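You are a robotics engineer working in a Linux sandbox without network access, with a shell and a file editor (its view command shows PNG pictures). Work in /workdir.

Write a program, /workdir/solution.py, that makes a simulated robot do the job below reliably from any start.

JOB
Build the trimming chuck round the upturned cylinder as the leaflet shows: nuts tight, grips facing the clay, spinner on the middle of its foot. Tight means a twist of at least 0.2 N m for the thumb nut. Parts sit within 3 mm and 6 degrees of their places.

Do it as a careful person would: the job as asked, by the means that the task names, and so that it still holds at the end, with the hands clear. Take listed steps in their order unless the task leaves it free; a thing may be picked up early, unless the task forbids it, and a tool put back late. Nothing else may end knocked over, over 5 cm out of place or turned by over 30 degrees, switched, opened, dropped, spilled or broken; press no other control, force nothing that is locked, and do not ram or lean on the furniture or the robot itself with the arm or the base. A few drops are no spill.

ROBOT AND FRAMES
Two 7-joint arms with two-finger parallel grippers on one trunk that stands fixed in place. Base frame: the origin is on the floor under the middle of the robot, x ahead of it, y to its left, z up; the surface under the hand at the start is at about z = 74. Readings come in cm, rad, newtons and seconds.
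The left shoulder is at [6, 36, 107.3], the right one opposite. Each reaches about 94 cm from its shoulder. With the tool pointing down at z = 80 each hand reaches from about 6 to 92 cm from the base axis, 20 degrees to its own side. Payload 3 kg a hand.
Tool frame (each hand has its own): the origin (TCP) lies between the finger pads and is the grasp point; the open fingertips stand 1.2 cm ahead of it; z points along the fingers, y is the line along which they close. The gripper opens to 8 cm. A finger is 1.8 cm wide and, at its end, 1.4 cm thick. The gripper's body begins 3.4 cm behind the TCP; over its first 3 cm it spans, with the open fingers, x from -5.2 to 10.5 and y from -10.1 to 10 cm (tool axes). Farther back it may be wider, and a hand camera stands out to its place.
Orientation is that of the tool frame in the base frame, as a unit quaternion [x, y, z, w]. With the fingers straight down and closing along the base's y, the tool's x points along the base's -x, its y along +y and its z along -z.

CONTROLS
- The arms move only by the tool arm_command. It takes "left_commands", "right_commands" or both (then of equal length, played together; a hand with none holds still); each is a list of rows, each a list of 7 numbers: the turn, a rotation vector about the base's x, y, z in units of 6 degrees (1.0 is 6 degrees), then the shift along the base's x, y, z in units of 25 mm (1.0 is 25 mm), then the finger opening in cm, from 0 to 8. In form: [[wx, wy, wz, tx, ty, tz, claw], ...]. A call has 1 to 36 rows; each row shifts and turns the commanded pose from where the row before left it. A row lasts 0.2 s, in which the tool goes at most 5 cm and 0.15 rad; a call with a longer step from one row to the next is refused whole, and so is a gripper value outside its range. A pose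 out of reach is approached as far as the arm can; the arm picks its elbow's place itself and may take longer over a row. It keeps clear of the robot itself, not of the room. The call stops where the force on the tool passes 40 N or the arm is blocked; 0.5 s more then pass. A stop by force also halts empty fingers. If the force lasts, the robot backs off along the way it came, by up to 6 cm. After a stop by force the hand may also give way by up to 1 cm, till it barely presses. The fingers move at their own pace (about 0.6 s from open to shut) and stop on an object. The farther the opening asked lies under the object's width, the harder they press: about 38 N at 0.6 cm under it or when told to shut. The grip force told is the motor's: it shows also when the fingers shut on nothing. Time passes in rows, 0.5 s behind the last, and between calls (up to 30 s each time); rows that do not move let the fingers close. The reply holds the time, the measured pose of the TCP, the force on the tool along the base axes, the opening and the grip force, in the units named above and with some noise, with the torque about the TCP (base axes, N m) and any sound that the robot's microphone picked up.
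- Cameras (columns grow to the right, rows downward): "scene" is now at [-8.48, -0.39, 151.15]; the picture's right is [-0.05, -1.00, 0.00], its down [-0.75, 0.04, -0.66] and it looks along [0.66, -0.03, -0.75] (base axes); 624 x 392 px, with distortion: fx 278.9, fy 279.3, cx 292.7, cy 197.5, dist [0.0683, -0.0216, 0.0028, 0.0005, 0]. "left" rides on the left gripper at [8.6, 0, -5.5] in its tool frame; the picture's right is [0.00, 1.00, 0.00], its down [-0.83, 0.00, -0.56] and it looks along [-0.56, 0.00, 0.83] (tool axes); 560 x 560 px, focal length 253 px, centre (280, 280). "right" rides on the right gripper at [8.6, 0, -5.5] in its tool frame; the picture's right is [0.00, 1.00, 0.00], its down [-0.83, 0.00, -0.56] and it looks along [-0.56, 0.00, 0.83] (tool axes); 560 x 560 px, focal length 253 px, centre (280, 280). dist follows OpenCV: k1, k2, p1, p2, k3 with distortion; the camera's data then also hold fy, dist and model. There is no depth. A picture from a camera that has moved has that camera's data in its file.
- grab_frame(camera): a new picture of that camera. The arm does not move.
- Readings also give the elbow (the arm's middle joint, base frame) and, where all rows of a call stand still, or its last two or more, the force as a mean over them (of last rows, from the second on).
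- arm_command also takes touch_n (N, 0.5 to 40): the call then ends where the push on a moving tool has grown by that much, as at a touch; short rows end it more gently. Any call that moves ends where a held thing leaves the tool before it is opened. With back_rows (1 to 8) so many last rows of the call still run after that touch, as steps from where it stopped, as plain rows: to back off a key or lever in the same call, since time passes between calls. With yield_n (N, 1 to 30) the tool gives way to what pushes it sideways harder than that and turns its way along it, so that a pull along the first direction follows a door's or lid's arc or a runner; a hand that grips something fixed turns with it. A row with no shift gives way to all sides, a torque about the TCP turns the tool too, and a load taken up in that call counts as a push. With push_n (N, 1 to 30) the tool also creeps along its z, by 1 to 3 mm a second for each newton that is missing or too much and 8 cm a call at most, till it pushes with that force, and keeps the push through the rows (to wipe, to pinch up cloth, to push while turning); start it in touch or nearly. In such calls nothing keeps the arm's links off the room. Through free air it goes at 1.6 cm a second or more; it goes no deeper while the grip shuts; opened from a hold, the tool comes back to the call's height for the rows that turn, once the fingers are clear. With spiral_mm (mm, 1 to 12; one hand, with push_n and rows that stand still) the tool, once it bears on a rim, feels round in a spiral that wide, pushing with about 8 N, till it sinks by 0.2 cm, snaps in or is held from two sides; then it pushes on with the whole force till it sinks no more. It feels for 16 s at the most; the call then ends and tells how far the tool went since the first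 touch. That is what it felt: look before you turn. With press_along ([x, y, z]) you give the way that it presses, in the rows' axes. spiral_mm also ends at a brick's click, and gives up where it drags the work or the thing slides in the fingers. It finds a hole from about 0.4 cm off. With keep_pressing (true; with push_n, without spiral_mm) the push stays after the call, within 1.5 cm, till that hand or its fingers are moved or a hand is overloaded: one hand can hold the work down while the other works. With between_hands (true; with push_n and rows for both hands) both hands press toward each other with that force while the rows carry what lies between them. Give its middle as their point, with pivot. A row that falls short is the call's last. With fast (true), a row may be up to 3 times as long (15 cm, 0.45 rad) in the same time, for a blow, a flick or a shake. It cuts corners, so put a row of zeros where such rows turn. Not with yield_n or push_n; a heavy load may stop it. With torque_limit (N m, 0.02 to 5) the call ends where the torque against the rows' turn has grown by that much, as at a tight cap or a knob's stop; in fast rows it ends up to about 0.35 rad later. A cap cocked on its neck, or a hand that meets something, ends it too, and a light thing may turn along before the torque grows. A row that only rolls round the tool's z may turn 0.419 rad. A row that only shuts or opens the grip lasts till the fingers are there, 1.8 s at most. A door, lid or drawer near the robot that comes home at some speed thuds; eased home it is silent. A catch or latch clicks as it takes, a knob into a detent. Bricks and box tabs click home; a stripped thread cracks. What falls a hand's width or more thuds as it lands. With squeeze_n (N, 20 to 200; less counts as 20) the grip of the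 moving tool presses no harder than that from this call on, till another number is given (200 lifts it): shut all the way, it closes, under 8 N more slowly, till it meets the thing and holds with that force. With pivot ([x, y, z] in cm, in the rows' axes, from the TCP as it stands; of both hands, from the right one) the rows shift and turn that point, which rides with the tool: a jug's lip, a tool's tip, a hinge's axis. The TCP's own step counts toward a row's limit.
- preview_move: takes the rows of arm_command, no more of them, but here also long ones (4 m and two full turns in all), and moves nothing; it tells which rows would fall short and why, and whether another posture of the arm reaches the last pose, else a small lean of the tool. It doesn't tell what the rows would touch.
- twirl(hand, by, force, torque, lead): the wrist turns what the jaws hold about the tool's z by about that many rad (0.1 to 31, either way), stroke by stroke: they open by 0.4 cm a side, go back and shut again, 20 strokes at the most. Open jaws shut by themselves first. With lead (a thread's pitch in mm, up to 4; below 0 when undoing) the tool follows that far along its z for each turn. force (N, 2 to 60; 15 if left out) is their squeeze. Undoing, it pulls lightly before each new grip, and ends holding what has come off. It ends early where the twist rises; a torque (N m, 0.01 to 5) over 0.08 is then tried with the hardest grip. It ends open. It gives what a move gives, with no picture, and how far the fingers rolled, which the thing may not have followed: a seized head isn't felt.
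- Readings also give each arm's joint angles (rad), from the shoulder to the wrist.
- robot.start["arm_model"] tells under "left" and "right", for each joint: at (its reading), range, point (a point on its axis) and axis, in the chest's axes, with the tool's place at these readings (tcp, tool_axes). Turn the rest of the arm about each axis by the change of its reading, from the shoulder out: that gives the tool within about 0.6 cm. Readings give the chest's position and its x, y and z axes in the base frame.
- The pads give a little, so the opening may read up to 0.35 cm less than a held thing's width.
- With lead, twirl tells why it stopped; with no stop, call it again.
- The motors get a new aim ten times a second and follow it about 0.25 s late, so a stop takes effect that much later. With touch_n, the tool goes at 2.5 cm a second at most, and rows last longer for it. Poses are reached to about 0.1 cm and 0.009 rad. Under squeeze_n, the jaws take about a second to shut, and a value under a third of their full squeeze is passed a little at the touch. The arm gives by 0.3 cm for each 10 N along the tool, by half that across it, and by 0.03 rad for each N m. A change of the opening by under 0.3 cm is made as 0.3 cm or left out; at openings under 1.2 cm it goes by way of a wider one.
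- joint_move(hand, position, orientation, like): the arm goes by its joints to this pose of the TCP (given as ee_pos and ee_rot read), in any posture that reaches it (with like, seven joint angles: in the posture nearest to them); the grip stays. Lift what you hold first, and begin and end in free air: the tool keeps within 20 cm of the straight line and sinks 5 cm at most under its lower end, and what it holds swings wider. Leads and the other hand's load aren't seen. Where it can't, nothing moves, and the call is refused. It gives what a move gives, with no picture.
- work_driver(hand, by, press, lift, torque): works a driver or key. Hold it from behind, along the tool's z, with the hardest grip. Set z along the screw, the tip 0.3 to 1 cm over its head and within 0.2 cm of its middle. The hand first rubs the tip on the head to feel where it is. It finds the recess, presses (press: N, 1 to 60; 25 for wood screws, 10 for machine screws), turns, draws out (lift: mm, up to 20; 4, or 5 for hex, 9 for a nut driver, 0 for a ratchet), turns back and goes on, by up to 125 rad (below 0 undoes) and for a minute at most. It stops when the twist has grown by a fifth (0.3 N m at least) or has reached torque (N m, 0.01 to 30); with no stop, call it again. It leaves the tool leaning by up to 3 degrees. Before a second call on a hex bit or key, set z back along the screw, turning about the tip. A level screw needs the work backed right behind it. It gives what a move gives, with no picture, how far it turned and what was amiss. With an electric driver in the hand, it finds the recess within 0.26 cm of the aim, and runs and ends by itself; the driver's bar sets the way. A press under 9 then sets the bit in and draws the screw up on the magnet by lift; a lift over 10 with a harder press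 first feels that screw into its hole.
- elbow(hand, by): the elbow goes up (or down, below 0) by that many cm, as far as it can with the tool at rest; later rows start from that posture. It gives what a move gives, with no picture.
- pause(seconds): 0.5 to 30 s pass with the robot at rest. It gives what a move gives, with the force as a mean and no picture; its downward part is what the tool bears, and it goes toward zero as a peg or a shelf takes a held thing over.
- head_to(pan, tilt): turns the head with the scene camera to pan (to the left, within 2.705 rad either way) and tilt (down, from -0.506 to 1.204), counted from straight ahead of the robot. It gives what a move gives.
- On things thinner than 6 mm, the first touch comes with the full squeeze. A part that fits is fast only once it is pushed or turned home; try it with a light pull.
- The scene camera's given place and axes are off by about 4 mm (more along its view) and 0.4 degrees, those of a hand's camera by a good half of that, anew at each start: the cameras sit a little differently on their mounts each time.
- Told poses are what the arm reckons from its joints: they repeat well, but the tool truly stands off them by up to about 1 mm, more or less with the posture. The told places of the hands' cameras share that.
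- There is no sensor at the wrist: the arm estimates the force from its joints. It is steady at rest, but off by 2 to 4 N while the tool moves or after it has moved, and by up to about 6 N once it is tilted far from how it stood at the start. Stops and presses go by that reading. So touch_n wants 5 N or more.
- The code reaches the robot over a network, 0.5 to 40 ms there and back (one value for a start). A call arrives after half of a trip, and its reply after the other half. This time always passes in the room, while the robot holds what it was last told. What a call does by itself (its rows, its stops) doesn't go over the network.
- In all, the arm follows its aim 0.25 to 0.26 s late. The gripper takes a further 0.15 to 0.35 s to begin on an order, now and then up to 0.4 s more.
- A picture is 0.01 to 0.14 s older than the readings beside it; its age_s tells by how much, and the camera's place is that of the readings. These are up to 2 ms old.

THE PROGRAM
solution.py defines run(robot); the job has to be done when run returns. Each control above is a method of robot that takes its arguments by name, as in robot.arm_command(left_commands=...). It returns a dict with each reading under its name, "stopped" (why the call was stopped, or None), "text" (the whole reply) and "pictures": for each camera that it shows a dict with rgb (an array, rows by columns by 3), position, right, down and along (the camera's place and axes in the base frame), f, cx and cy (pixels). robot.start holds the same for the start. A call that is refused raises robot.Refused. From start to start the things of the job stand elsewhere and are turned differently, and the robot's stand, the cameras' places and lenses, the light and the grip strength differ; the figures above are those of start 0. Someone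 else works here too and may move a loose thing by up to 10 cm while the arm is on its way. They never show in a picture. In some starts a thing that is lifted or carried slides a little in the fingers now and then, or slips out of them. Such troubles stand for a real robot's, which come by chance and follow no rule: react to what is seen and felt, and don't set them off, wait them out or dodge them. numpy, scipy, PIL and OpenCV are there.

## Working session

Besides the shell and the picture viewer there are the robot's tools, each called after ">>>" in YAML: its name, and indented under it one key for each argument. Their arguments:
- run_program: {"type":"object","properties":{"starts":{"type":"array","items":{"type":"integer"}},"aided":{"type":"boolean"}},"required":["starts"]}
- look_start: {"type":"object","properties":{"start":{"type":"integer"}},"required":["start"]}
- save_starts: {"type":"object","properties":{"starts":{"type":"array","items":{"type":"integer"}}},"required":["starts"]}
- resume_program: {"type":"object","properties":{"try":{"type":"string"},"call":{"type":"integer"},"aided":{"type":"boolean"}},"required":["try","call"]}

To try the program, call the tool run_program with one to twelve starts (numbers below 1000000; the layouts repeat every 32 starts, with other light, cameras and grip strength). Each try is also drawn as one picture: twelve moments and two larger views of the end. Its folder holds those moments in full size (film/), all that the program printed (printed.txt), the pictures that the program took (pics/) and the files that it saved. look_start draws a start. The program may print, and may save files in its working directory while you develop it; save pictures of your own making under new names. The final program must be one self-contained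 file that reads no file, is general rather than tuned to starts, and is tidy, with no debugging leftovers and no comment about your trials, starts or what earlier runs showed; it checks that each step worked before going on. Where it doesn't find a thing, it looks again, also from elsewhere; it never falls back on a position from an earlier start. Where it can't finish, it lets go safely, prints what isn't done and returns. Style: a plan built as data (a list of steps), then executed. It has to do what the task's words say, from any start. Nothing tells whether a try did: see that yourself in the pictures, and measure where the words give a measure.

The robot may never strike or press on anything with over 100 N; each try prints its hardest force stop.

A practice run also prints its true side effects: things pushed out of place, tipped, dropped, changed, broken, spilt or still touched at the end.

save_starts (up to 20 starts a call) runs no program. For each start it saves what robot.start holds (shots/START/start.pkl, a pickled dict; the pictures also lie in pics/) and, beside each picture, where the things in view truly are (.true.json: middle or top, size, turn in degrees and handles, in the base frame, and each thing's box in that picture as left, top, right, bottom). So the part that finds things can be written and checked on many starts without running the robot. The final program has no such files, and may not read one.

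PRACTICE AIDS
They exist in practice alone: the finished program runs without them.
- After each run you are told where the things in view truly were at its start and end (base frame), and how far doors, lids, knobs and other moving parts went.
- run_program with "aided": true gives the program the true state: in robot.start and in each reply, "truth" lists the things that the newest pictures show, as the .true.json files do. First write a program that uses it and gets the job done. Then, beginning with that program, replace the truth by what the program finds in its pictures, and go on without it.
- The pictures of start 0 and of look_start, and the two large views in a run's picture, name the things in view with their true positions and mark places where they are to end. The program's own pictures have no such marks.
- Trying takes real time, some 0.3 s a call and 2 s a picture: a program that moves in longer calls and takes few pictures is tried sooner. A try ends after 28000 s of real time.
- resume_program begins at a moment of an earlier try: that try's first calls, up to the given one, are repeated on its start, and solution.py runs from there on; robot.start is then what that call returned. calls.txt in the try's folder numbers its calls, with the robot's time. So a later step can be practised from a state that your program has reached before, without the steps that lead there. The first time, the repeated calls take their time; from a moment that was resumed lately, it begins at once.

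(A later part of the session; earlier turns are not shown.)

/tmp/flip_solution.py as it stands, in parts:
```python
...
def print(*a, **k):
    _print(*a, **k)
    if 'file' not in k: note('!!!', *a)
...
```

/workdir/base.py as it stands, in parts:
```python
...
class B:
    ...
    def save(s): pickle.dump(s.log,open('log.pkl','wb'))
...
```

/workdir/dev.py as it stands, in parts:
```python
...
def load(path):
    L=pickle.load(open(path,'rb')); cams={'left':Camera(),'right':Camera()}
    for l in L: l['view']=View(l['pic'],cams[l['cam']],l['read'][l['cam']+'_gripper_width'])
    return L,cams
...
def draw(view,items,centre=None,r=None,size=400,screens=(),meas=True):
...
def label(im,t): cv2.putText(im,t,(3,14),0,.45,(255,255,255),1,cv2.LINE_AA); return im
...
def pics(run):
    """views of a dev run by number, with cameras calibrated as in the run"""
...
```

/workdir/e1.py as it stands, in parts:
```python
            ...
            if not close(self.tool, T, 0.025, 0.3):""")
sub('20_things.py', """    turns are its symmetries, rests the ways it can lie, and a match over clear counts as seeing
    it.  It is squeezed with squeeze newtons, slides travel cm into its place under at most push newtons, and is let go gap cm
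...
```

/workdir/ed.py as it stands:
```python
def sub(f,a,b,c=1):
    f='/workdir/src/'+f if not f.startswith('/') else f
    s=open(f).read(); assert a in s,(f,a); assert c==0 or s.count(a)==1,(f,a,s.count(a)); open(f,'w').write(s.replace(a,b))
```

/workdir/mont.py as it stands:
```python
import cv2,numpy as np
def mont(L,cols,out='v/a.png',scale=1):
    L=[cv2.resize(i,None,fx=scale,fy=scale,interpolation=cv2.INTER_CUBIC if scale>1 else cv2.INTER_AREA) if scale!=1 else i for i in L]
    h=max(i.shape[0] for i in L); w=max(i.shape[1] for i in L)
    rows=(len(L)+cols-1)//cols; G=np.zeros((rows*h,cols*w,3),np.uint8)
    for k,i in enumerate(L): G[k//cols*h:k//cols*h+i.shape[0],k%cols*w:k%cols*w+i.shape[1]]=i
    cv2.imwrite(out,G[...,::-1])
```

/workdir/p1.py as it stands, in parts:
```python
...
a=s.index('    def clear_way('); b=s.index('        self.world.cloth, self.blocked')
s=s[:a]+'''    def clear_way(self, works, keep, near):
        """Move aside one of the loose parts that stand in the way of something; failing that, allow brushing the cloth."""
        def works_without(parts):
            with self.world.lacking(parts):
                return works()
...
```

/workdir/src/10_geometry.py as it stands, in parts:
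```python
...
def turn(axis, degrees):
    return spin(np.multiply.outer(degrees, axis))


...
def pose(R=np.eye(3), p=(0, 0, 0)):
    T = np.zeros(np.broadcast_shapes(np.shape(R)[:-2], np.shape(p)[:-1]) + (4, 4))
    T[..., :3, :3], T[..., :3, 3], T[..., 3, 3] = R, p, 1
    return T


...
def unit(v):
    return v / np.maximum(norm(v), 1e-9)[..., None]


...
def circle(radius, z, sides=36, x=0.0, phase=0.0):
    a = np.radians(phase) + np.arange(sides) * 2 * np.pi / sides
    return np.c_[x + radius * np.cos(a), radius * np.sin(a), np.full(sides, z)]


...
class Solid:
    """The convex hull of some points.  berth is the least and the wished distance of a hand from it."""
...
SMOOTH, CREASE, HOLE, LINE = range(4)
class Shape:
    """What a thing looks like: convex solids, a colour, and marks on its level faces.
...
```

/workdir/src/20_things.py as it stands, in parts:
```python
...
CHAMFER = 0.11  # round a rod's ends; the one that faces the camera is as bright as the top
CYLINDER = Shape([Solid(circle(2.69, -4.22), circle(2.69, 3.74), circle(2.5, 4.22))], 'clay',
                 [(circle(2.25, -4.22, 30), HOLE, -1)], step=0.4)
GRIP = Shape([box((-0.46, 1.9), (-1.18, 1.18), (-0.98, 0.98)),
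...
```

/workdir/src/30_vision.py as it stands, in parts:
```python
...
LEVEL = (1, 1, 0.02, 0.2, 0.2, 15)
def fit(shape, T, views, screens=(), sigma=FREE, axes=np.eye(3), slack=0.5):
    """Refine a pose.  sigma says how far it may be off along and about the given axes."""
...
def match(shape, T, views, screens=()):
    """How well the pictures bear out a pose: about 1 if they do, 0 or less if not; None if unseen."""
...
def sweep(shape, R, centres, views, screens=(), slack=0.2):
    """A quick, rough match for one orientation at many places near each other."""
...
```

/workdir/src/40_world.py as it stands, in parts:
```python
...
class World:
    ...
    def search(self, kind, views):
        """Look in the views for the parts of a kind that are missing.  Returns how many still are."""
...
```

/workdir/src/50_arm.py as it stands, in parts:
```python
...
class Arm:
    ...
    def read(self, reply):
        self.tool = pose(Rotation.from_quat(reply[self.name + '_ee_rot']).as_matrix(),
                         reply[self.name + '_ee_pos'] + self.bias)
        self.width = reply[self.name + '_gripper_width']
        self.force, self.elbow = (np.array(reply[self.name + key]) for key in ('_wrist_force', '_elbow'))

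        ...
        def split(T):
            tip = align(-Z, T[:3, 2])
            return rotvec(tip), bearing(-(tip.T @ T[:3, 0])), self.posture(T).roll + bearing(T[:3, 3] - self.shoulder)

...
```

```bash
cd /workdir && cat dev.py | head -70; grep -v ' stroke ' runs/030_start91/log.txt | grep -n -B14 -A26 'no clear way' | cut -c1-170 | head -75
```

```text
import glob,pickle,json,time,sys,os
for f in sorted(glob.glob('/workdir/src/[0-8]*.py')): exec(compile(open(f).read(),f,'exec'))
from mont import mont
def note(*a,**k): pass
np.set_printoptions(precision=2,suppress=True,linewidth=200)
def load(path):
    L=pickle.load(open(path,'rb')); cams={'left':Camera(),'right':Camera()}
    for l in L: l['view']=View(l['pic'],cams[l['cam']],l['read'][l['cam']+'_gripper_width'])
    return L,cams
def truth(L): return list({(t['name'],tuple(t['centre'])):t for l in L for t in l['truth']}.values())
def draw(view,items,centre=None,r=None,size=400,screens=(),meas=True):
    if centre is None: c=np.array([279.5,279.5]); r=280
    else:
        c,z=view.project(np.array(centre)); r=r*view.f/z
    k=size/(2*r); M=np.array([[k,0,size/2-k*c[0]],[0,k,size/2-k*c[1]]])
    im=cv2.warpAffine(view.rgb,M,(size,size),flags=cv2.INTER_CUBIC).clip(0,255).astype(np.uint8)
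    for shape,T in items:
        e=trace(shape,T,view,screens)
        if len(e.points)==0: continue
        for p,o,s in zip(e.pixels,e.outline,e.sort):
            q=(M[:,:2]@p+M[:,2])*16; cv2.circle(im,(int(q[0]),int(q[1])),14,(0,255,0) if o else (255,0,255) if s>1 else (0,255,255),-1,cv2.LINE_AA,4)
    return im
def label(im,t): cv2.putText(im,t,(3,14),0,.45,(255,255,255),1,cv2.LINE_AA); return im
SH=dict(slider=SLIDER,nut=NUT,rod=ROD,grip=GRIP,spinner=SPINNER,cushion=CUSHION,cyl=CYLINDER)
def kind_of(n): return ([k for k in SH if k in n]+[None])[0]
def calibrated(f):
    L,cams=load(f); t=[t for t in truth(L) if 'plate' in t['name']][0]; P={}
    for h in cams:
        V=[l['view'] for l in L if l['cam']==h and l['tag'] in('plate','stud')]
        if V: P[h]=calibrate(cams[h],pose(turn(Z,t['yaw']+90),t['centre'][:2]+[TABLE+PLATE_HEIGHT]),V)
    return L,cams,P
def truth_of(s):
    seen={}
    for c in ['scene','left','right']:
        for t in json.load(open(f'shots/{s}/pics/000_{c}.true.json'))['things']: seen[(t['name'],tuple(t['centre']))]=t
    return list(seen.values())
def fake_world(TR):
    w=World(); pl=[t for t in TR if 'plate' in t['name']][0]
    TR=list(TR)
    if sum('rod' in t['name'] for t in TR)<3:
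        b=max([t for t in TR if 'board' in t['name']],key=lambda t:t['centre'][1]); r=[t for t in TR if 'rod' in t['name']][0]; TR.remove(r); B=pose(turn(Z,wrap(r['yaw'],90)),b['centre'][:2]+[74.9])
        TR+=[dict(r,centre=list((B@q)[:3,3])) for q in ROD_SLOTS]
    rods=sorted([np.array(t['centre']) for t in TR if 'rod' in t['name']],key=lambda p:p[1])
    yaw=bearing(rods[2]-rods[0])-90; B=pose(turn(Z,yaw),rods[1])@pose(p=(-10,0,-3))
    lx=min((66,71),key=lambda v:abs(v-B[0,3])); ly=B[1,3]-26.5
    w.boards=BOARD.at(B)+BOARD.at(pose(p=(lx,ly-26.5,74.9))); w.furniture=[s.at(B) for s in [RACK]+PEGS]+LEAFLET.at(pose(p=(lx+25.5,ly,74)))
    w.leaflet=w.furniture[-1]; w.walls=[box((lx+34.5,300),(-300,300),(0,300),berth=(1,3)),box((-100,300),(-300,ly-70),(0,300),berth=(1,4))]
    w.cloth=[Solid(circle(10,73,12)+[lx-1,ly+56,0],circle(7,79,12)+[lx-1,ly+56,0],berth=(-1.2,1))]
    w.set_plate(pose(turn(Z,pl['yaw']+90),pl['centre'][:2]+[TABLE+PLATE_HEIGHT]))
    for t in TR:
        k=[KINDS[n] for n in KINDS if n in t['name'] and 'board' not in t['name']]
        if not k: continue
        k=k[0]; c=np.array(t['centre']); R=turn(Z,t['yaw']+(18 if k.name=='nut' else 0))
        if t['tilt']>60: R=R@turn(X,90)
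        elif t['tilt']:
            a=circle(k.shape.radius,0,48); h=w.ground(c+a); e=unit(np.cross((h-h.mean())@a,Z)); R=turn(e,t['tilt'])@R
        w.parts.append(Part(k,pose(R,c)))
    return w
def pics(run):
    """views of a dev run by number, with cameras calibrated as in the run"""
    L={}; cams={'left':Camera(),'right':Camera()}
    with open(f'runs/{run}/pics.pkl','rb') as f:
        while True:
            try: d=pickle.load(f)
            except EOFError: break
            L[d['n']]=d
    for l in open(f'runs/{run}/log.txt'):
        w=l.replace('[',' ').replace(']',' ').split()
        if len(w)>10 and w[3]=='mount' and w[4] in cams: v=np.array(w[5:11],float); cams[w[4]].mount=pose(spin(v[3:]),v[:3])
    for n in range(1,9): View(L[n]['pic'],cams[L[n]['cam']],8)
108-[858s c472 p60] gauge 0.92 [ 0.01 -0.01 -0.07] | at [67.51 22.05 78.6 ] yaw 13 tilt 0
109-[858s c472 p60] lag 24 
110-[858s c472 p60] ===== mount a nut -120 
111-[864s c474 p61] follow nut 0.99 0.34 7.21 | at [92.18 39.33 74.74] yaw 22 tilt 0
112-[884s c476 p62] follow rod 0.87 0.24 0.21 | at [80.98 39.55 77.89] yaw -0 tilt 1
113-[884s c476 p62] move rod left False 5.1 lean 0 False open 3.0 
114-[886s c478 p63] follow rod 0.71 0.0 0.11 | at [80.98 39.55 77.89] yaw -0 tilt 1
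115-[894s c484 p63] gripped 1.17 [-1.9  0.   0.2] 
116-[894s c485 p64] record 0.59 -0.07 [0.06 0.02 0.04] [ 0.25 -0.01  0.05] | at [80.98 39.55 77.89] yaw -0 tilt 0
117-[895s c486 p64] set down 0 [39.98  3.99 79.04] 
118-[914s c495 p65] follow nut 0.99 0.02 0.03 | at [92.17 39.36 74.74] yaw 22 tilt 0
119-[914s c495 p65] drag left 0.0 44.0 [-0.71 -0.71  0.  ] [-1.92  1.61  0.  ] 
120-[936s c499 p65] pressed 0.03 [-1.1 -0.1 -0.6] 
121-[940s c500 p65] dragged [-1.89  1.71 -1.22] [-0.2  1.3 -1.7] 
122:[941s c501 p65] !!! mount a nut: no clear way for the left arm 
123:[945s c503 p65] !!! mount a nut: no clear way for the left arm 
124-[956s c507 p66] follow nut 0.92 2.57 4.5 | at [91.9  39.15 74.74] yaw 17 tilt 0
125-[956s c507 p66] move nut left False 22.2 lean 48 False open 4.97 
126-[966s c510 p67] follow nut 0.56 0.28 2.98 | at [92.1  39.03 74.58] yaw 16 tilt 3
127-[966s c510 p67] !!! mount a nut: the nut cannot be taken 
128-[981s c515 p68] follow nut 1.02 0.2 2.61 | at [92.01 39.11 74.74] yaw 16 tilt 0
129-[984s c517 p69] follow nut 1.01 0.02 2.1 | at [92.01 39.13 74.74] yaw 18 tilt 0
130-[984s c517 p69] !!! mount a nut: the nut cannot be taken 
131-[990s c521 p70] follow nut 1.03 0.0 2.46 | at [92.   39.13 74.74] yaw 16 tilt 0
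132-[992s c523 p71] follow nut 0.99 0.04 0.94 | at [92.03 39.15 74.74] yaw 17 tilt 0
133-[992s c523 p71] move nut left False 21.6 lean 48 False open 4.97 
134-[1004s c526 p72] follow nut 0.56 0.1 0.19 | at [92.05 39.05 74.74] yaw 17 tilt 0
135-[1015s c535 p72] gripped 2.47 [-1.3  0.1 -2.3] 
136-[1015s c536 p73] record 0.2 0.14 [-0.06  0.01  0.06] [-0.04 -4.33  0.07] | at [92.08 39.07 74.74] yaw 27 tilt 0
137-[1017s c537 p73] set down 36 [39.67 16.   76.38] 
138-[1037s c547 p74] follow nut 1.01 0.14 10.73 | at [40.23 15.95 74.74] yaw -11 tilt 0
139-[1037s c547 p74] move nut left True 0.8 lean 0 0 open 4.3 
140-[1039s c549 p75] follow nut 0.96 0.03 0.53 | at [40.21 15.94 74.74] yaw 26 tilt 0
141-[1051s c558 p75] gripped 2.44 [-1.1  1.3 -1.1] 
142-[1051s c559 p76] record 0.98 0.38 [0.02 0.03 0.03] [0.23 0.18 0.07] | at [40.19 15.87 74.74] yaw -118 tilt 0
143-[1056s c562 p77] load [0.95 0.97 0.99 0.97 0.99] [-0. -0. -0.] [-0.  0.  0.] | at [65.21  5.93 82.95] yaw -92 tilt 1
144-[1056s c562 p77] plate 0.89 0.09 0.12 
145-[1063s c567 p77] touch 0.05 [-1.3 -0.3 -0.6] [-0.03 -0.03] 
146-[1068s c572 p78] plate 0.89 0.03 0.04 
147-[1068s c572 p78] home nut 0.97 [-0.05 -0.01  0.02] [-0.18  0.02  0.5 ] | at [65.27  5.92 79.24] yaw -92 tilt 0
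148-[1068s c572 p78] ===== tighten a nut -120 
149-[1068s c572 p78] strokes left 0 180 
```

```bash
cd /workdir && sed -n 70,100p dev.py; cat > a1.py <<'EOF'
exec(open('dev.py').read())
P=pics('030_start68')
T=pose(turn(Z,92)@turn(X,90),(86.65,-18.18,76.68))
ims=[]
for n in (83,84,93):
    v=P(n)
    best=max(((match(CYLINDER,F,[v]) or -1,F) for F in [fit(CYLINDER,T@pose(turn(X,a)),[v],(),LEVEL) for a in (0,180)]),key=first)
    print(n,best[0],best[1][:3,3],best[1][:3,2])
    ims+= [draw(v,[],T[:3,3],7,400),label(draw(v,[(CYLINDER,best[1])],T[:3,3],7,400),f'{n} {best[0]:.2f}')]
import os
if os.path.exists('v/a.png'): os.remove('v/a.png')
from PIL import Image
Image.fromarray(np.vstack([np.hstack(ims[0::2]),np.hstack(ims[1::2])])).save('v/a.png')
EOF
python3 a1.py
```

```text
    for n in range(1,9): View(L[n]['pic'],cams[L[n]['cam']],8)
    def view(n): 
        v=View(L[n]['pic'],cams[L[n]['cam']],L[n]['width']); v.truth=L[n]['truth']; return v
    view.count=len(L)
    return view
def surveyed(run):
    """world as after the survey of a dev run"""
    V=pics(run); views=[V(k) for k in range(1,17)]; w=World(); w.find_fixtures(views[:8]); w.find_boards(views)
    w.parts=[Part(KINDS['rod'],s) for s in w.slots]
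    for name in ('cylinder','slider','grip','cushion','nut','spinner'): w.search(KINDS[name],views)
    arms=[Arm(None,'right'),Arm(None,'left')]
    for a in arms: a.tool=a.parking; a.width=8
    return w,Planner(w,arms),V
83 0.34028875043448764 [ 86.65 -18.19  76.67] [1.   0.03 0.  ]
84 0.2337229304586732 [ 86.59 -18.17  76.66] [1.   0.03 0.  ]
93 0.25830284307456997 [ 86.71 -18.12  76.66] [ 1.    0.03 -0.  ]
```

View /workdir/v/a.png

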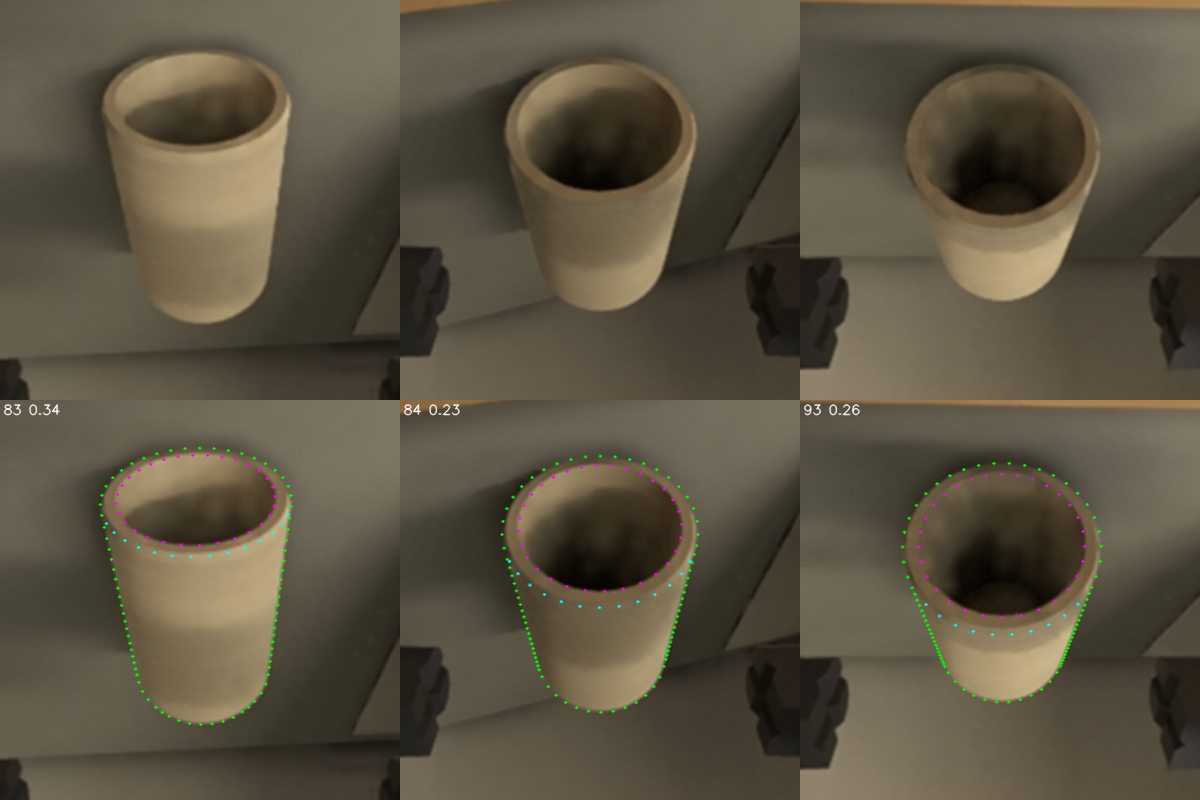

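```bash
cd /workdir && cat > a2.py <<'EOF'
exec(open('dev.py').read())
import re
data=[]
for run in ['030_start68','030_start91','028_start36','028_start44','028_start47','028_start59','030_start64','030_start73','030_start69']:
    P=pics(run)
    for l in open(f'runs/{run}/log.txt'):
        m=re.search(r'p(\d+)\] (follow|home) cylinder (\S+).*at \[([^\]]*)\] yaw (\S+) tilt (\d+)',l)
        if not m or float(m[3])<0.1: continue
        n=int(m[1]); c=np.array(m[4].split(),float); yaw=float(m[5]); tilt=int(m[6]); v=P(n)
        if tilt>60 and tilt<120:
            starts=[pose(turn(Z,yaw)@turn(X,s),c) for s in (90,-90)]
            starts+=[pose(turn(Z,a)@turn(X,90),c) for a in range(0,360,10)]
            starts=sorted(starts,key=lambda T:-sweep(CYLINDER,T[:3,:3],T[None,:3,3],[v])[0])[:4]+starts[:2]
        else: starts=[pose(turn(X,180*(tilt>120)),c)]
        g,T=max(((match(CYLINDER,F,[v]) or -1,F) for F in [fit(CYLINDER,T,[v],(),LEVEL) for T in starts]),key=first)
        facing=T[:3,2]@unit(T[:3,3]-v.eye)
        print(run,n,m[2],m[3],tilt,round(g,2),round(facing,2))
        v.maps={}
        data.append((run,n,v,T,tilt,facing,m[2]))
pickle.dump([(r,n,T,t,f,k) for r,n,v,T,t,f,k in data],open('v/cyl.pkl','wb'))
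EOF
python3 a2.py
```

```text
030_start68 83 follow 0.27 90 0.34 0.71
030_start68 84 follow 0.19 90 0.27 0.87
030_start68 86 follow 0.23 90 0.3 0.71
030_start68 87 follow 0.16 90 0.23 0.92
030_start68 89 follow 0.2 90 0.28 0.71
030_start68 90 follow 0.17 90 0.28 0.92
030_start68 92 follow 0.23 90 0.31 0.71
030_start68 93 follow 0.13 90 0.26 0.92
030_start68 95 follow 0.25 90 0.35 0.71
030_start68 96 follow 0.2 90 0.3 0.92
030_start68 98 follow 0.4 90 0.37 0.51
030_start68 99 follow 0.4 90 0.45 -0.06
030_start68 101 follow 0.62 0 0.5 -0.86
030_start68 102 follow 0.61 0 0.46 -0.84
030_start68 105 home 0.59 0 0.48 -0.84
030_start91 110 follow 0.32 90 0.38 0.72
030_start91 111 follow 0.28 90 0.31 0.87
030_start91 113 follow 0.45 90 0.4 0.51
030_start91 114 follow 0.44 90 0.42 -0.05
030_start91 116 follow 0.54 0 0.44 -0.85
030_start91 117 follow 0.51 0 0.5 -0.84
030_start91 120 home 0.54 0 0.52 -0.83
028_start36 89 follow 0.46 90 0.5 0.72
028_start36 90 follow 0.41 90 0.43 0.92
028_start36 92 follow 0.31 90 0.34 0.51
028_start36 93 follow 0.31 90 0.35 -0.05
028_start36 95 follow 0.45 0 0.43 -0.86
028_start36 96 follow 0.43 0 0.45 -0.83
028_start36 99 home 0.63 0 0.63 -0.83
028_start44 88 follow 0.34 90 0.4 0.03
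028_start44 89 follow 0.39 90 0.47 -0.96
028_start44 91 follow 0.44 0 0.41 -0.86
028_start44 92 follow 0.43 0 0.4 -0.84
028_start44 95 home 0.53 0 0.44 -0.83
028_start47 97 follow 0.34 89 0.56 0.05
028_start47 98 follow 0.27 90 0.52 -0.96
028_start47 100 follow 0.51 0 0.55 -0.86
028_start47 101 follow 0.5 0 0.55 -0.84
028_start47 104 home 0.65 0 0.62 -0.83
028_start59 118 follow 0.42 90 0.49 -0.71
028_start59 119 follow 0.41 90 0.5 0.87
028_start59 121 follow 0.56 90 0.53 0.5
028_start59 122 follow 0.52 90 0.48 -0.06
028_start59 124 follow 0.61 0 0.57 -0.86
028_start59 125 follow 0.5 0 0.67 -0.84
028_start59 128 home 0.67 0 0.65 -0.84
028_start59 129 home 0.61 0 0.61 -0.87
028_start59 129 follow 0.4 0 0.61 -0.87
028_start59 130 follow 0.54 0 0.73 -0.87
028_start59 131 follow 0.42 0 0.61 -0.84
028_start59 134 home 0.7 0 0.7 -0.84
030_start64 79 follow 0.48 0 0.49 -0.86
030_start64 80 follow 0.46 0 0.44 -0.84
030_start64 83 home 0.58 0 0.46 -0.84
030_start73 90 follow 0.58 11 0.02 -0.87
030_start73 91 follow 0.54 11 -0.09 -0.75
030_start73 94 home 0.48 0 0.47 -0.84
030_start69 85 follow 0.49 0 0.49 -0.86
030_start69 86 follow 0.36 0 0.18 -0.83
030_start69 87 follow 0.3 0 0.44 -0.83
030_start69 90 home 0.56 0 0.47 -0.83
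```

```bash
cd /workdir && cat > a3.py <<'EOF'
exec(open('dev.py').read())
D=[d for d in pickle.load(open('v/cyl.pkl','rb')) if d[3] in (0,90,89)]
D=[d for i,d in enumerate(D) if not (d[0]=='030_start68' and d[1] in (86,87,89,90,95,96)) and not (d[3]==0 and i%2)]
V={}
for run in sorted({d[0] for d in D}):
    P=pics(run)
    for d in D:
        if d[0]==run: V[d[:2]]=P(d[1])
    del P
def model(R,r0,h0,hole,r1,h1,lo,hi):
    return Shape([Solid(circle(r0,-lo),circle(R,-lo+h0),circle(R,hi-h1),circle(r1,hi))],'clay',[(circle(hole,-lo,30),HOLE,-1)],step=0.4)
def score(p,show=False):
    S=model(*p); g=[]
    for d in D:
        v=V[d[:2]]; g.append(match(S,fit(S,d[2],[v],(),LEVEL,slack=0.2),[v]) or -1)
    g=np.array(g); op=np.array([d[3]>0 and d[4]>0.4 for d in D]); up=np.array([d[3]==0 for d in D])
    if show: print(np.round(p,3),'open',g[op].mean().round(3),g[op].min().round(2),'side',g[~op&~up].mean().round(3),'up',g[up].mean().round(3),g[up].min().round(2),flush=True)
    return (g[op].mean()+g[~op&~up].mean()+g[up].mean())/3
p=np.array([2.69,2.68,0.15,2.25,2.5,0.48,4.22,4.22]); best=score(p,True)
p=np.array([2.69,2.56,0.15,2.25,2.5,0.48,4.22,4.22]); best=score(p,True)
for step in (0.06,0.03):
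  for k in list(range(8))*2:
    for s in (1,-1):
        ok=False
        while True:
            q=p.copy(); q[k]+=s*step*(2 if k in (2,5) else 1)
            if q[2]<0.02 or q[1]>=q[0]: break
            g=score(q)
            if g>best+0.002: best,p,ok=g,q,True
            else: break
        if ok: break
  score(p,True)
EOF
time python3 a3.py
```

```text
[2.69 2.68 0.15 2.25 2.5  0.48 4.22 4.22] open 0.422 0.33 side 0.477 up 0.539 0.25
[2.69 2.56 0.15 2.25 2.5  0.48 4.22 4.22] open 0.693 0.5 side 0.442 up 0.548 0.27
[2.69 2.56 0.15 2.25 2.5  0.36 4.28 4.22] open 0.693 0.52 side 0.509 up 0.602 0.31
[2.69 2.56 0.09 2.25 2.5  0.36 4.28 4.22] open 0.711 0.5 side 0.537 up 0.593 0.28
real	0m35.137s
user	0m34.922s
sys	0m0.374s
```

```bash
cd /workdir && sed -i '/^p=np.array/,$d' a3.py && cat >> a3.py <<'EOF'
for p in ([2.69,2.56,0.12,2.25,2.5,0.38,4.25,4.25],[2.69,2.56,0.12,2.25,2.47,0.38,4.25,4.25],[2.69,2.56,0.12,2.25,2.47,0.42,4.25,4.25],[2.69,2.56,0.12,2.25,2.5,0.36,4.26,4.22],[2.68,2.56,0.12,2.25,2.5,0.36,4.25,4.23],[2.69,2.56,0.12,2.25,2.44,0.42,4.25,4.25]): score(np.array(p),True)
EOF
python3 a3.py
```

```text
[2.69 2.56 0.12 2.25 2.5  0.38 4.25 4.25] open 0.708 0.51 side 0.524 up 0.615 0.4
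[2.69 2.56 0.12 2.25 2.47 0.38 4.25 4.25] open 0.711 0.52 side 0.505 up 0.588 0.32
[2.69 2.56 0.12 2.25 2.47 0.42 4.25 4.25] open 0.712 0.51 side 0.51 up 0.581 0.31
[2.69 2.56 0.12 2.25 2.5  0.36 4.26 4.22] open 0.71 0.51 side 0.509 up 0.606 0.31
[2.68 2.56 0.12 2.25 2.5  0.36 4.25 4.23] open 0.723 0.52 side 0.513 up 0.584 0.28
[2.69 2.56 0.12 2.25 2.44 0.42 4.25 4.25] open 0.71 0.51 side 0.458 up 0.451 0.24
```

```bash
cd /workdir && python3 - <<'EOF'
from ed import sub
sub('20_things.py',"circle(2.69, -4.22), circle(2.69, 3.74), circle(2.5, 4.22))], 'clay',\n                 [(circle(2.25, -4.22, 30)","circle(2.56, -4.25), circle(2.69, -4.13), circle(2.69, 3.87), circle(2.5, 4.25))], 'clay',\n                 [(circle(2.25, -4.25, 30)")
EOF
grep -h -A3 '] drag' runs/0{2,3}*/log.txt | grep -v plate | cut -c1-150; grep -l '] drag' runs/*/log.txt; cat > a4.py <<'EOF'
exec(open('dev.py').read())
P=pics('030_start91')
from PIL import Image
ims=[label(draw(P(n),[],size=560),str(n)) for n in (65,72)]
if os.path.exists('v/a.png'): os.remove('v/a.png')
Image.fromarray(np.hstack(ims)).save('v/a.png')
EOF
python3 a4.py; sed -n 494,503p runs/030_start91/calls.txt | cut -c1-250
```

```text
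[82s c41 p17] drag right 8.0 24.0 [-0.98  0.17  0.  ] [-3.85 -1.09  0.  ] 
[88s c44 p17] pressed 0.79 [ 0.6 -0.1 -0.5] 
[91s c45 p17] dragged [-3.85 -1.08  0.74] [-0.1  0.5 -1.4] 
[92s c46 p17] !!! grip [ 88.71 -12.61  74.98] True [ 84.86 -13.68  74.98] 
[94s c48 p18] follow grip -0.14 1.85 167.75 | true grip err [-2.06 -0.74  0.67] yaw -153/104.0 tilt 92/0
[94s c48 p18] !!! the grip is not where it was 
--
[104s c53 p19] drag left 0.0 0.0 [0. 1. 0.] [-3.99  0.28  0.  ] 
[111s c56 p19] pressed -0.01 [-0.5  0.2  1.3] 
[114s c57 p19] dragged [-3.95  0.31  0.01] [1.7 0.6 1.4] 
[115s c58 p19] !!! slider [71.48 54.77 74.9 ] True [67.51 55.04 74.9 ] 
[116s c60 p20] follow slider 0.28 2.73 76.36 | true slider err [-2.69 -1.22  2.28] yaw -117/-117.0 tilt 76/0
[116s c60 p20] !!! the slider is not where it was 
--
[125s c65 p21] drag right 0.0 0.0 [0. 1. 0.] [-3.63 -1.68  0.  ] 
[132s c68 p21] pressed 0.15 [-1.  -0.6  0.4] 
[135s c69 p21] dragged [-3.59 -1.75  0.17] [-0.9 -0.1  0.1] 
[136s c70 p21] !!! cushion [70.19 -6.36 75.38] True [66.61 -8.16 75.38] 
[138s c72 p22] follow cushion 0.06 3.05 5.01 | true cushion err [-0.53 -0.07 -0.02] yaw -4/-52.0 tilt 0/0
[138s c72 p22] !!! the cushion is not where it was 
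--
[121s c49 p20] drag right 8.0 0.0 [0. 1. 0.] [-3.98 -0.37  0.  ] 
[128s c52 p20] pressed 0.07 [-0.3  0.5  1.7] 
[130s c53 p20] dragged [-4.02 -0.41 -0.01] [-0.3  0.4  1.1] 
[132s c54 p20] !!! grip [ 79.86 -29.18  74.98] True [ 75.85 -29.62  74.98] 
[134s c56 p21] follow grip 0.05 2.52 89.98 | true grip err [-1.78 -0.13  0.9 ] yaw 48/-19.0 tilt 90/0
[134s c56 p21] !!! the grip is not where it was 
--
[142s c61 p22] drag left 0.0 0.0 [0. 1. 0.] [-3.97  0.51  0.  ] 
[150s c64 p22] pressed -0.26 [0.9 2.9 0.2] 
[153s c65 p22] dragged [-3.86  0.59 -0.28] [ 1.   0.8 -0.8] 
[154s c66 p22] !!! slider [74.57 51.51 75.44] True [70.72 52.07 75.44] 
[156s c68 p23] follow slider 0.24 2.84 4.78 | true slider err [-1.1   1.23 -0.33] yaw 131/134.0 tilt 11/9
[156s c68 p23] !!! the slider is not where it was 
--
[83s c40 p17] drag left 8.0 24.0 [ 0.5  -0.87  0.  ] [-4.   -0.16  0.  ] 
[94s c43 p17] pressed 0.69 [ 1.4 -1.   0.5] 
[97s c44 p17] dragged [-3.92 -0.16  0.68] [ 1.6 -0.4  1.6] 
[99s c45 p17] !!! slider [93.4 39.4 74.9] True [89.4  39.21 74.9 ] 
[100s c47 p18] follow slider 0.8 0.55 0.24 | true slider err [-0.06  0.02  0.01] yaw -104/-103.0 tilt 0/0
[100s c47 p18] !!!    now [89.94 39.22 74.91] True 
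--
[139s c69 p22] drag right 8.0 16.0 [-0.64  0.77  0.  ] [-2.65 -3.    0.  ] 
[145s c72 p22] pressed 0.47 [-2.7 -0.1  0.9] 
[148s c73 p22] dragged [-2.66 -3.02  0.46] [ 0.3 -0.8  0.8] 
[150s c74 p22] !!! grip [ 89.28 -23.57  74.98] True [ 86.58 -26.58  74.98] 
[151s c76 p23] follow grip -0.02 2.18 107.53 | true grip err [-2.42 -1.8   1.78] yaw 49/147.0 tilt 70/0
[151s c76 p23] !!! the grip is not where it was 
--
[156s c80 p24] drag right 0.0 0.0 [-0.64  0.77  0.  ] [-3.97 -0.46  0.  ] 
[163s c83 p24] pressed -0.08 [-1.1 -1.4  0.4] 
[166s c84 p24] dragged [-3.94 -0.47 -0.06] [ 0.6 -1.4  0.8] 
[168s c85 p24] !!! spinner [ 71.35 -28.49  75.63] True [ 67.34 -28.97  75.63] 
[168s c87 p25] follow spinner -0.16 2.25 90.01 | true spinner err [-1.97 -0.3   1.23] yaw -130/-90.0 tilt 90/0
[168s c87 p25] !!! the spinner is not where it was 
--
[86s c41 p17] drag right 8.0 32.0 [-0.98  0.17  0.  ] [-3.85 -1.09  0.  ] 
[94s c44 p17] pressed 0.08 [-0.2 -0.7  0.1] 
[99s c45 p17] dragged [-3.44 -1.03 -0.04] [5.9 2.4 7.1] 
[100s c46 p17] !!! grip [ 88.66 -12.56  74.98] True [ 84.88 -13.7   74.98] 
[102s c48 p18] follow grip 1.12 0.79 2.51 | true grip err [ 0.07 -0.08 -0.02] yaw 103/104.0 tilt 0/0
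[102s c48 p18] !!!    now [ 85.67 -13.68  74.98] True 
--
[140s c70 p22] drag left 0.0 0.0 [0. 1. 0.] [-3.99  0.28  0.  ] 
[146s c73 p22] pressed 0.02 [-0.2  1.3  1.2] 
[151s c74 p22] dragged [-3.82  0.36  0.01] [1.8 0.1 5.9] 
[152s c75 p22] !!! slider [71.46 54.78 74.9 ] True [67.39 55.08 74.9 ] 
[154s c77 p23] follow slider 1.02 0.22 0.1 | true slider err [-0.09  0.01  0.  ] yaw -117/-117.0 tilt 0/0
[154s c77 p23] !!!    now [67.61 55.11 74.9 ] True 
--
[160s c80 p24] drag right 0.0 0.0 [0. 1. 0.] [-3.63 -1.68  0.  ] 
[167s c83 p24] pressed 0.16 [-1.  -1.1  1. ] 
[171s c84 p24] dragged [-3.48 -1.52  0.15] [2.9 2.  6.1] 
[173s c85 p24] !!! cushion [70.25 -6.36 75.38] True [66.56 -7.99 75.38] 
[174s c87 p25] follow cushion 0.56 1.54 0.22 | true cushion err [-0.06 -0.01 -0.03] yaw -2/-51.0 tilt 0/0
[174s c87 p25] !!!    now [67.94 -7.31 75.37] True 
--
[118s c49 p20] drag right 8.0 0.0 [0. 1. 0.] [-3.98 -0.37  0.  ] 
[124s c52 p20] pressed 0.04 [-1.8 -0.2  3.4] 
[129s c53 p20] dragged [-3.63 -0.33 -0.03] [5.4 1.2 6.2] 
[130s c54 p20] !!! grip [ 79.88 -29.18  74.98] True [ 75.96 -29.56  74.98] 
[132s c56 p21] follow grip 1.07 0.67 0.77 | true grip err [-0.07 -0.05 -0.02] yaw -24/-23.0 tilt 0/0
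[132s c56 p21] !!!    now [ 76.63 -29.45  74.98] True 
--
[138s c59 p22] drag left 0.0 0.0 [0. 1. 0.] [-3.9  -0.88  0.  ] 
[144s c62 p22] pressed -0.27 [0.1 1.  0.7] 
[149s c63 p22] dragged [-3.75 -0.79 -0.17] [3.5 4.4 7.5] 
[150s c64 p22] !!! slider [74.55 51.51 75.48] True [70.63 50.64 75.48] 
[152s c66 p23] follow slider 0.92 0.53 1.15 | true slider err [ 0.03 -0.1  -0.05] yaw 133/133.0 tilt 10/11
[152s c66 p23] !!!    now [71.13 50.8  75.45] True 
--
[86s c40 p17] drag left 8.0 32.0 [-0.34  0.94  0.  ] [-3.99 -0.28  0.  ] 
[94s c43 p17] pressed 0.01 [ 1.4 -1.1  3.3] 
[98s c44 p17] dragged [-3.68 -0.35 -0.02] [2.3 0.  7.6] 
[100s c45 p17] !!! nut [92.46 42.17 74.74] True [88.73 41.85 74.74] 
[101s c47 p18] follow nut 1.15 0.11 0.79 | true nut err [-0.15 -0.07  0.04] yaw 10/100.0 tilt 0/0
[101s c47 p18] !!!    now [88.65 41.93 74.74] True 
--
[132s c65 p22] drag right 0.0 0.0 [0. 1. 0.] [-4.   -0.15  0.  ] 
[138s c68 p22] pressed 0.22 [ 2.1 -0.2  0.1] 
[143s c69 p22] dragged [-4.   -0.15 -0.69] [ 1.4 -1.5  0. ] 
[144s c70 p22] !!! grip [ 79.81 -33.28  75.74] True [ 75.76 -33.39  75.74] 
[146s c72 p23] follow grip 0.91 2.06 89.96 | true grip err [ 0.01  0.05 -0.19] yaw -91/-90.0 tilt 90/90
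[146s c72 p23] !!!    now [ 77.81 -33.45  75.91] False 
--
[152s c75 p24] drag left 0.0 0.0 [0. 1. 0.] [-3.97 -0.51  0.  ] 
[158s c78 p24] pressed 0.05 [ 0.  -1.8  0.6] 
[163s c79 p24] dragged [-3.8  -0.47  0.03] [ 2.  -0.8  5.7] 
[164s c80 p24] !!! slider [71.99 44.54 74.9 ] True [68.03 44.05 74.9 ] 
[165s c82 p25] follow slider 1.18 0.17 0.01 | true slider err [-0.11 -0.01 -0.  ] yaw 148/148.0 tilt 0/0
[165s c82 p25] !!!    now [68.19 43.99 74.9 ] True 
--
[449s c218 p42] drag left 8.0 16.0 [0.71 0.71 0.  ] [0.78 4.43 0.  ] 
[463s c221 p42] pressed 0.08 [ 1.5 -0.6  1.6] 
[468s c222 p42] dragged [ 0.75  4.47 -1.33] [2.1 0.2 1.9] 
[476s c225 p43] follow nut -0.58 2.33 90.0 | at [82.67 29.92 75.22] yaw -70 tilt 90
[476s c225 p43] !!! mount a nut: the nut is not where it was 
[484s c231 p45] follow nut 0.98 0.03 2.4 | at [83.55 27.41 74.74] yaw 3 tilt 0
--
[186s c104 p31] drag left 8.0 20.0 [-0.34  0.94  0.  ] [-2.25  3.9   0.  ] 
[196s c107 p31] pressed 0.03 [1.1 0.1 1.6] 
[201s c108 p31] dragged [-2.1   3.79 -0.05] [ 2.  -1.5  7.3] 
[204s c111 p32] follow slider 1.03 0.29 0.37 | at [88.38 38.74 74.9 ] yaw -106 tilt 0
[204s c111 p32] move slider left False 7.3 lean 16 False open 8.0 
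[206s c113 p33] follow slider 0.78 0.05 0.2 | at [88.4  38.78 74.88] yaw -106 tilt 0
--
[773s c380 p56] drag left 8.0 28.0 [ 0.26 -0.97  0.  ] [-3.45  2.89  0.  ] 
[781s c383 p56] pressed 0.03 [ 1.8 -0.5 -2.9] 
[786s c384 p56] dragged [-3.15  2.64 -0.06] [ 5.4 -3.2  6.1] 
[790s c387 p57] follow nut 0.77 0.31 0.04 | at [89.9  36.78 74.74] yaw 6 tilt 0
[790s c387 p57] move nut left True 6.1 lean 16 16 open 4.3 
[792s c389 p58] follow nut 0.76 0.02 0.68 | at [89.89 36.77 74.74] yaw 7 tilt 0
--
[752s c357 p57] drag left 8.0 4.0 [ 0.71 -0.71  0.  ] [-4.23 -1.54  0.  ] 
[762s c360 p57] pressed -0.1 [-1.3  0.   1.2] 
[766s c361 p57] dragged [-3.91 -1.58 -0.17] [ 1.3 -0.2  5.4] 
[770s c364 p58] follow nut 1.06 0.26 1.73 | at [72.58 16.14 74.74] yaw 16 tilt 0
[770s c364 p58] move nut left True 1.0 lean 0 0 open 4.3 
[773s c366 p59] follow nut 1.0 0.03 0.22 | at [72.56 16.15 74.73] yaw 15 tilt 0
--
[833s c422 p62] drag left 8.0 0.0 [ 0.64 -0.77  0.  ] [-4.5  0.   0. ] 
[842s c425 p62] pressed 0.09 [-0.3  1.1  1.1] 
[847s c426 p62] dragged [-4.25 -0.05  0.03] [1.8 1.4 7.6] 
[850s c429 p63] follow nut 0.91 0.28 0.56 | at [71.38 22.4  74.74] yaw -3 tilt 0
[850s c429 p63] move nut left True 2.9 lean 0 0 open 3.4 
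[855s c431 p64] follow nut 0.86 0.01 1.19 | at [71.38 22.39 74.75] yaw 34 tilt 0
--
[1436s c759 p113] drag right 8.0 32.0 [-0.98  0.17  0.  ] [-2.25 -3.9   0.  ] 
[1446s c762 p113] pressed -0.01 [-1.8 -1.8  0.9] 
[1451s c763 p113] dragged [-1.92 -3.95  0.29] [3.5 0.2 9.2] 
[1454s c766 p114] follow grip 1.21 1.9 4.87 | at [ 87.66 -15.22  74.98] yaw 101 tilt 0
[1454s c766 p114] move grip right False 15.4 lean 40 False open 6.2 
[1462s c768 p115] follow grip 0.74 0.26 1.43 | at [ 87.75 -15.05  74.8 ] yaw 102 tilt 1
--
[697s c329 p51] drag left 8.0 40.51 [-0.   -0.99  0.12] [-3.45  2.89  0.  ] 
[713s c332 p51] pressed 0.13 [0.6 1.  0.7] 
[718s c333 p51] dragged [-3.47  2.81  0.16] [ 2.4 -2.7  6.1] 
[724s c336 p52] follow nut 1.02 0.56 1.51 | at [90.66 42.51 74.74] yaw -1 tilt 0
[724s c336 p52] move nut left False 10.9 lean 24 False open 4.97 
[729s c338 p53] follow nut 0.83 0.02 0.28 | at [90.67 42.52 74.75] yaw -1 tilt 0
--
[875s c459 p63] drag left 0.0 32.68 [0.76 0.64 0.12] [-2.25  3.9   0.  ] 
[886s c462 p63] pressed 0.04 [ 0.5  0.6 -0.4] 
[890s c463 p63] dragged [-2.23  3.77 -1.42] [ 2.8 -2.7  6.9] 
[894s c466 p64] follow nut -0.77 2.32 6.41 | at [91.3  41.33 74.74] yaw -8 tilt 0
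[894s c466 p64] !!! mount a nut: the nut is not where it was 
[901s c472 p66] follow nut 0.98 0.02 4.17 | at [92.79 39.27 74.74] yaw 18 tilt 0
[901s c472 p66] drag left 0.0 36.58 [0.7  0.7  0.12] [-2.25  3.9   0.  ] 
[912s c475 p66] pressed 0.06 [0.  0.7 0.4] 
[917s c476 p66] dragged [-2.18  3.79 -0.58] [ 2.9 -2.6  5.7] 
[921s c479 p67] follow nut -0.33 2.18 90.4 | at [91.77 41.43 75.22] yaw -45 tilt 90
[921s c479 p67] !!! mount a nut: the nut is not where it was 
[928s c485 p69] follow nut 1.05 0.04 4.68 | at [93.14 40.03 74.74] yaw 18 tilt 0
[928s c485 p69] drag left 8.0 36.58 [-0.   -0.99  0.12] [-2.25  3.9   0.  ] 
[945s c488 p69] pressed -0.01 [-1.2  0.2  0.6] 
[950s c489 p69] dragged [-2.09  3.66 -0.09] [ 1.  -2.3  4.8] 
[957s c492 p70] follow nut 0.92 0.53 1.49 | at [91.17 43.43 74.74] yaw 17 tilt 0
[959s c494 p71] follow nut 0.86 0.04 1.9 | at [91.21 43.44 74.74] yaw 15 tilt 0
[959s c494 p71] !!! mount a nut: the nut cannot be taken 
--
[974s c504 p74] drag left 8.0 20.0 [-0.64  0.77  0.  ] [-2.25  3.9   0.  ] 
[986s c507 p74] pressed -0.08 [ 0.7 -0.5  0.1] 
[991s c508 p74] dragged [-2.01  3.73 -0.17] [ 3.1 -2.2  7. ] 
[994s c511 p75] follow nut 0.99 0.28 0.51 | at [89.03 47.08 74.74] yaw 16 tilt 0
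[994s c511 p75] move nut left True 4.4 lean 16 16 open 4.3 
[998s c513 p76] follow nut 0.9 0.04 1.08 | at [89.01 47.12 74.72] yaw 17 tilt 0
--
[235s c152 p38] drag right 8.0 32.0 [-0.97  0.26  0.  ] [-2.25 -3.9   0.  ] 
[243s c155 p38] pressed 0.05 [ 0.1 -0.7  1.3] 
[247s c156 p38] dragged [-2.22 -4.01 -0.21] [-0.1 -2.9  3.8] 
[250s c158 p38] elbow [ 37.6  -37.49 115.61] [ 36.9  -32.42 117.1 ] 
[254s c159 p38] !!! t 254 calls 159 pics 38 real 334 cpu 35 elbow -37.49 
--
[339s c197 p46] drag left 0.0 44.0 [-0.71 -0.71  0.  ] [-0.78  4.43  0.  ] 
[358s c201 p46] pressed -0.09 [-1.7  1.  -0.1] 
[362s c202 p46] dragged [-0.56  4.59 -0.1 ] [-0.7 -1.9  8.5] 
[364s c203 p46] far nut | true nut err [-0.8   4.38  0.04] yaw 21/-32.0 tilt 0/0
[376s c206 p47] follow nut 0.95 0.18 1.37 | true nut err [-0.02 -0.06  0.04] yaw 23/-32.0 tilt 0/0
[376s c206 p47] drag left 8.0 24.0 [-0.57  0.82  0.  ] [-3.45  2.89  0.  ] 
[388s c209 p47] pressed -0.04 [-1.1  0.5 -0.2] 
[393s c210 p47] dragged [-3.25  2.62 -0.13] [ 2.5 -0.4  6.7] 
[394s c211 p47] far nut | true nut err [-3.56  2.75  0.04] yaw 23/-32.0 tilt 0/0
[396s c213 p48] follow nut 1.08 0.21 0.24 | true nut err [-0.09 -0.15  0.04] yaw 22/-32.0 tilt 0/0
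[397s c215 p49] follow nut 1.06 0.04 0.25 | true nut err [-0.06 -0.12  0.04] yaw 22/-32.0 tilt 0/0
--
[1366s c759 p104] drag right 8.0 32.0 [-0.97  0.26  0.  ] [-2.25 -3.9   0.  ] 
[1375s c762 p104] pressed -0.15 [-2.3 -1.9  1.7] 
[1379s c763 p104] dragged [-2.08 -3.91  0.1 ] [ 0.8 -1.3  9.9] 
[1382s c765 p104] elbow [ 37.   -33.28 117.1 ] 
[1384s c767 p105] follow grip 1.14 1.82 3.72 | at [ 87.29 -15.18  74.98] yaw 101 tilt 0
[1384s c767 p105] move grip right False 14.4 lean 32 False open 6.2 
--
[914s c495 p65] drag left 0.0 44.0 [-0.71 -0.71  0.  ] [-1.92  1.61  0.  ] 
[936s c499 p65] pressed 0.03 [-1.1 -0.1 -0.6] 
[940s c500 p65] dragged [-1.89  1.71 -1.22] [-0.2  1.3 -1.7] 
[941s c501 p65] !!! mount a nut: no clear way for the left arm 
[945s c503 p65] !!! mount a nut: no clear way for the left arm 
[956s c507 p66] follow nut 0.92 2.57 4.5 | at [91.9  39.15 74.74] yaw 17 tilt 0
runs/021_start13/log.txt
runs/021_start14/log.txt
runs/021_start15/log.txt
runs/022_start13/log.txt
runs/022_start14/log.txt
runs/022_start7/log.txt
runs/023_start19/log.txt
runs/025_start22/log.txt
runs/025_start23/log.txt
runs/025_start24/log.txt
runs/025_start31/log.txt
runs/028_start45/log.txt
runs/028_start46/log.txt
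runs/028_start59/log.txt
runs/029_start45/log.txt
runs/029_start59/log.txt
runs/030_start77/log.txt
runs/030_start91/log.txt
494 914.1 s arm_command
495 914.1 s grab_frame
496 927.4 s arm_command
497 931.2 s arm_command
498 932.9 s arm_command
499 936.3 s arm_command
500 939.7 s arm_command
501 941.4 s arm_command
502 943.3 s pause
503 945.2 s arm_command
```

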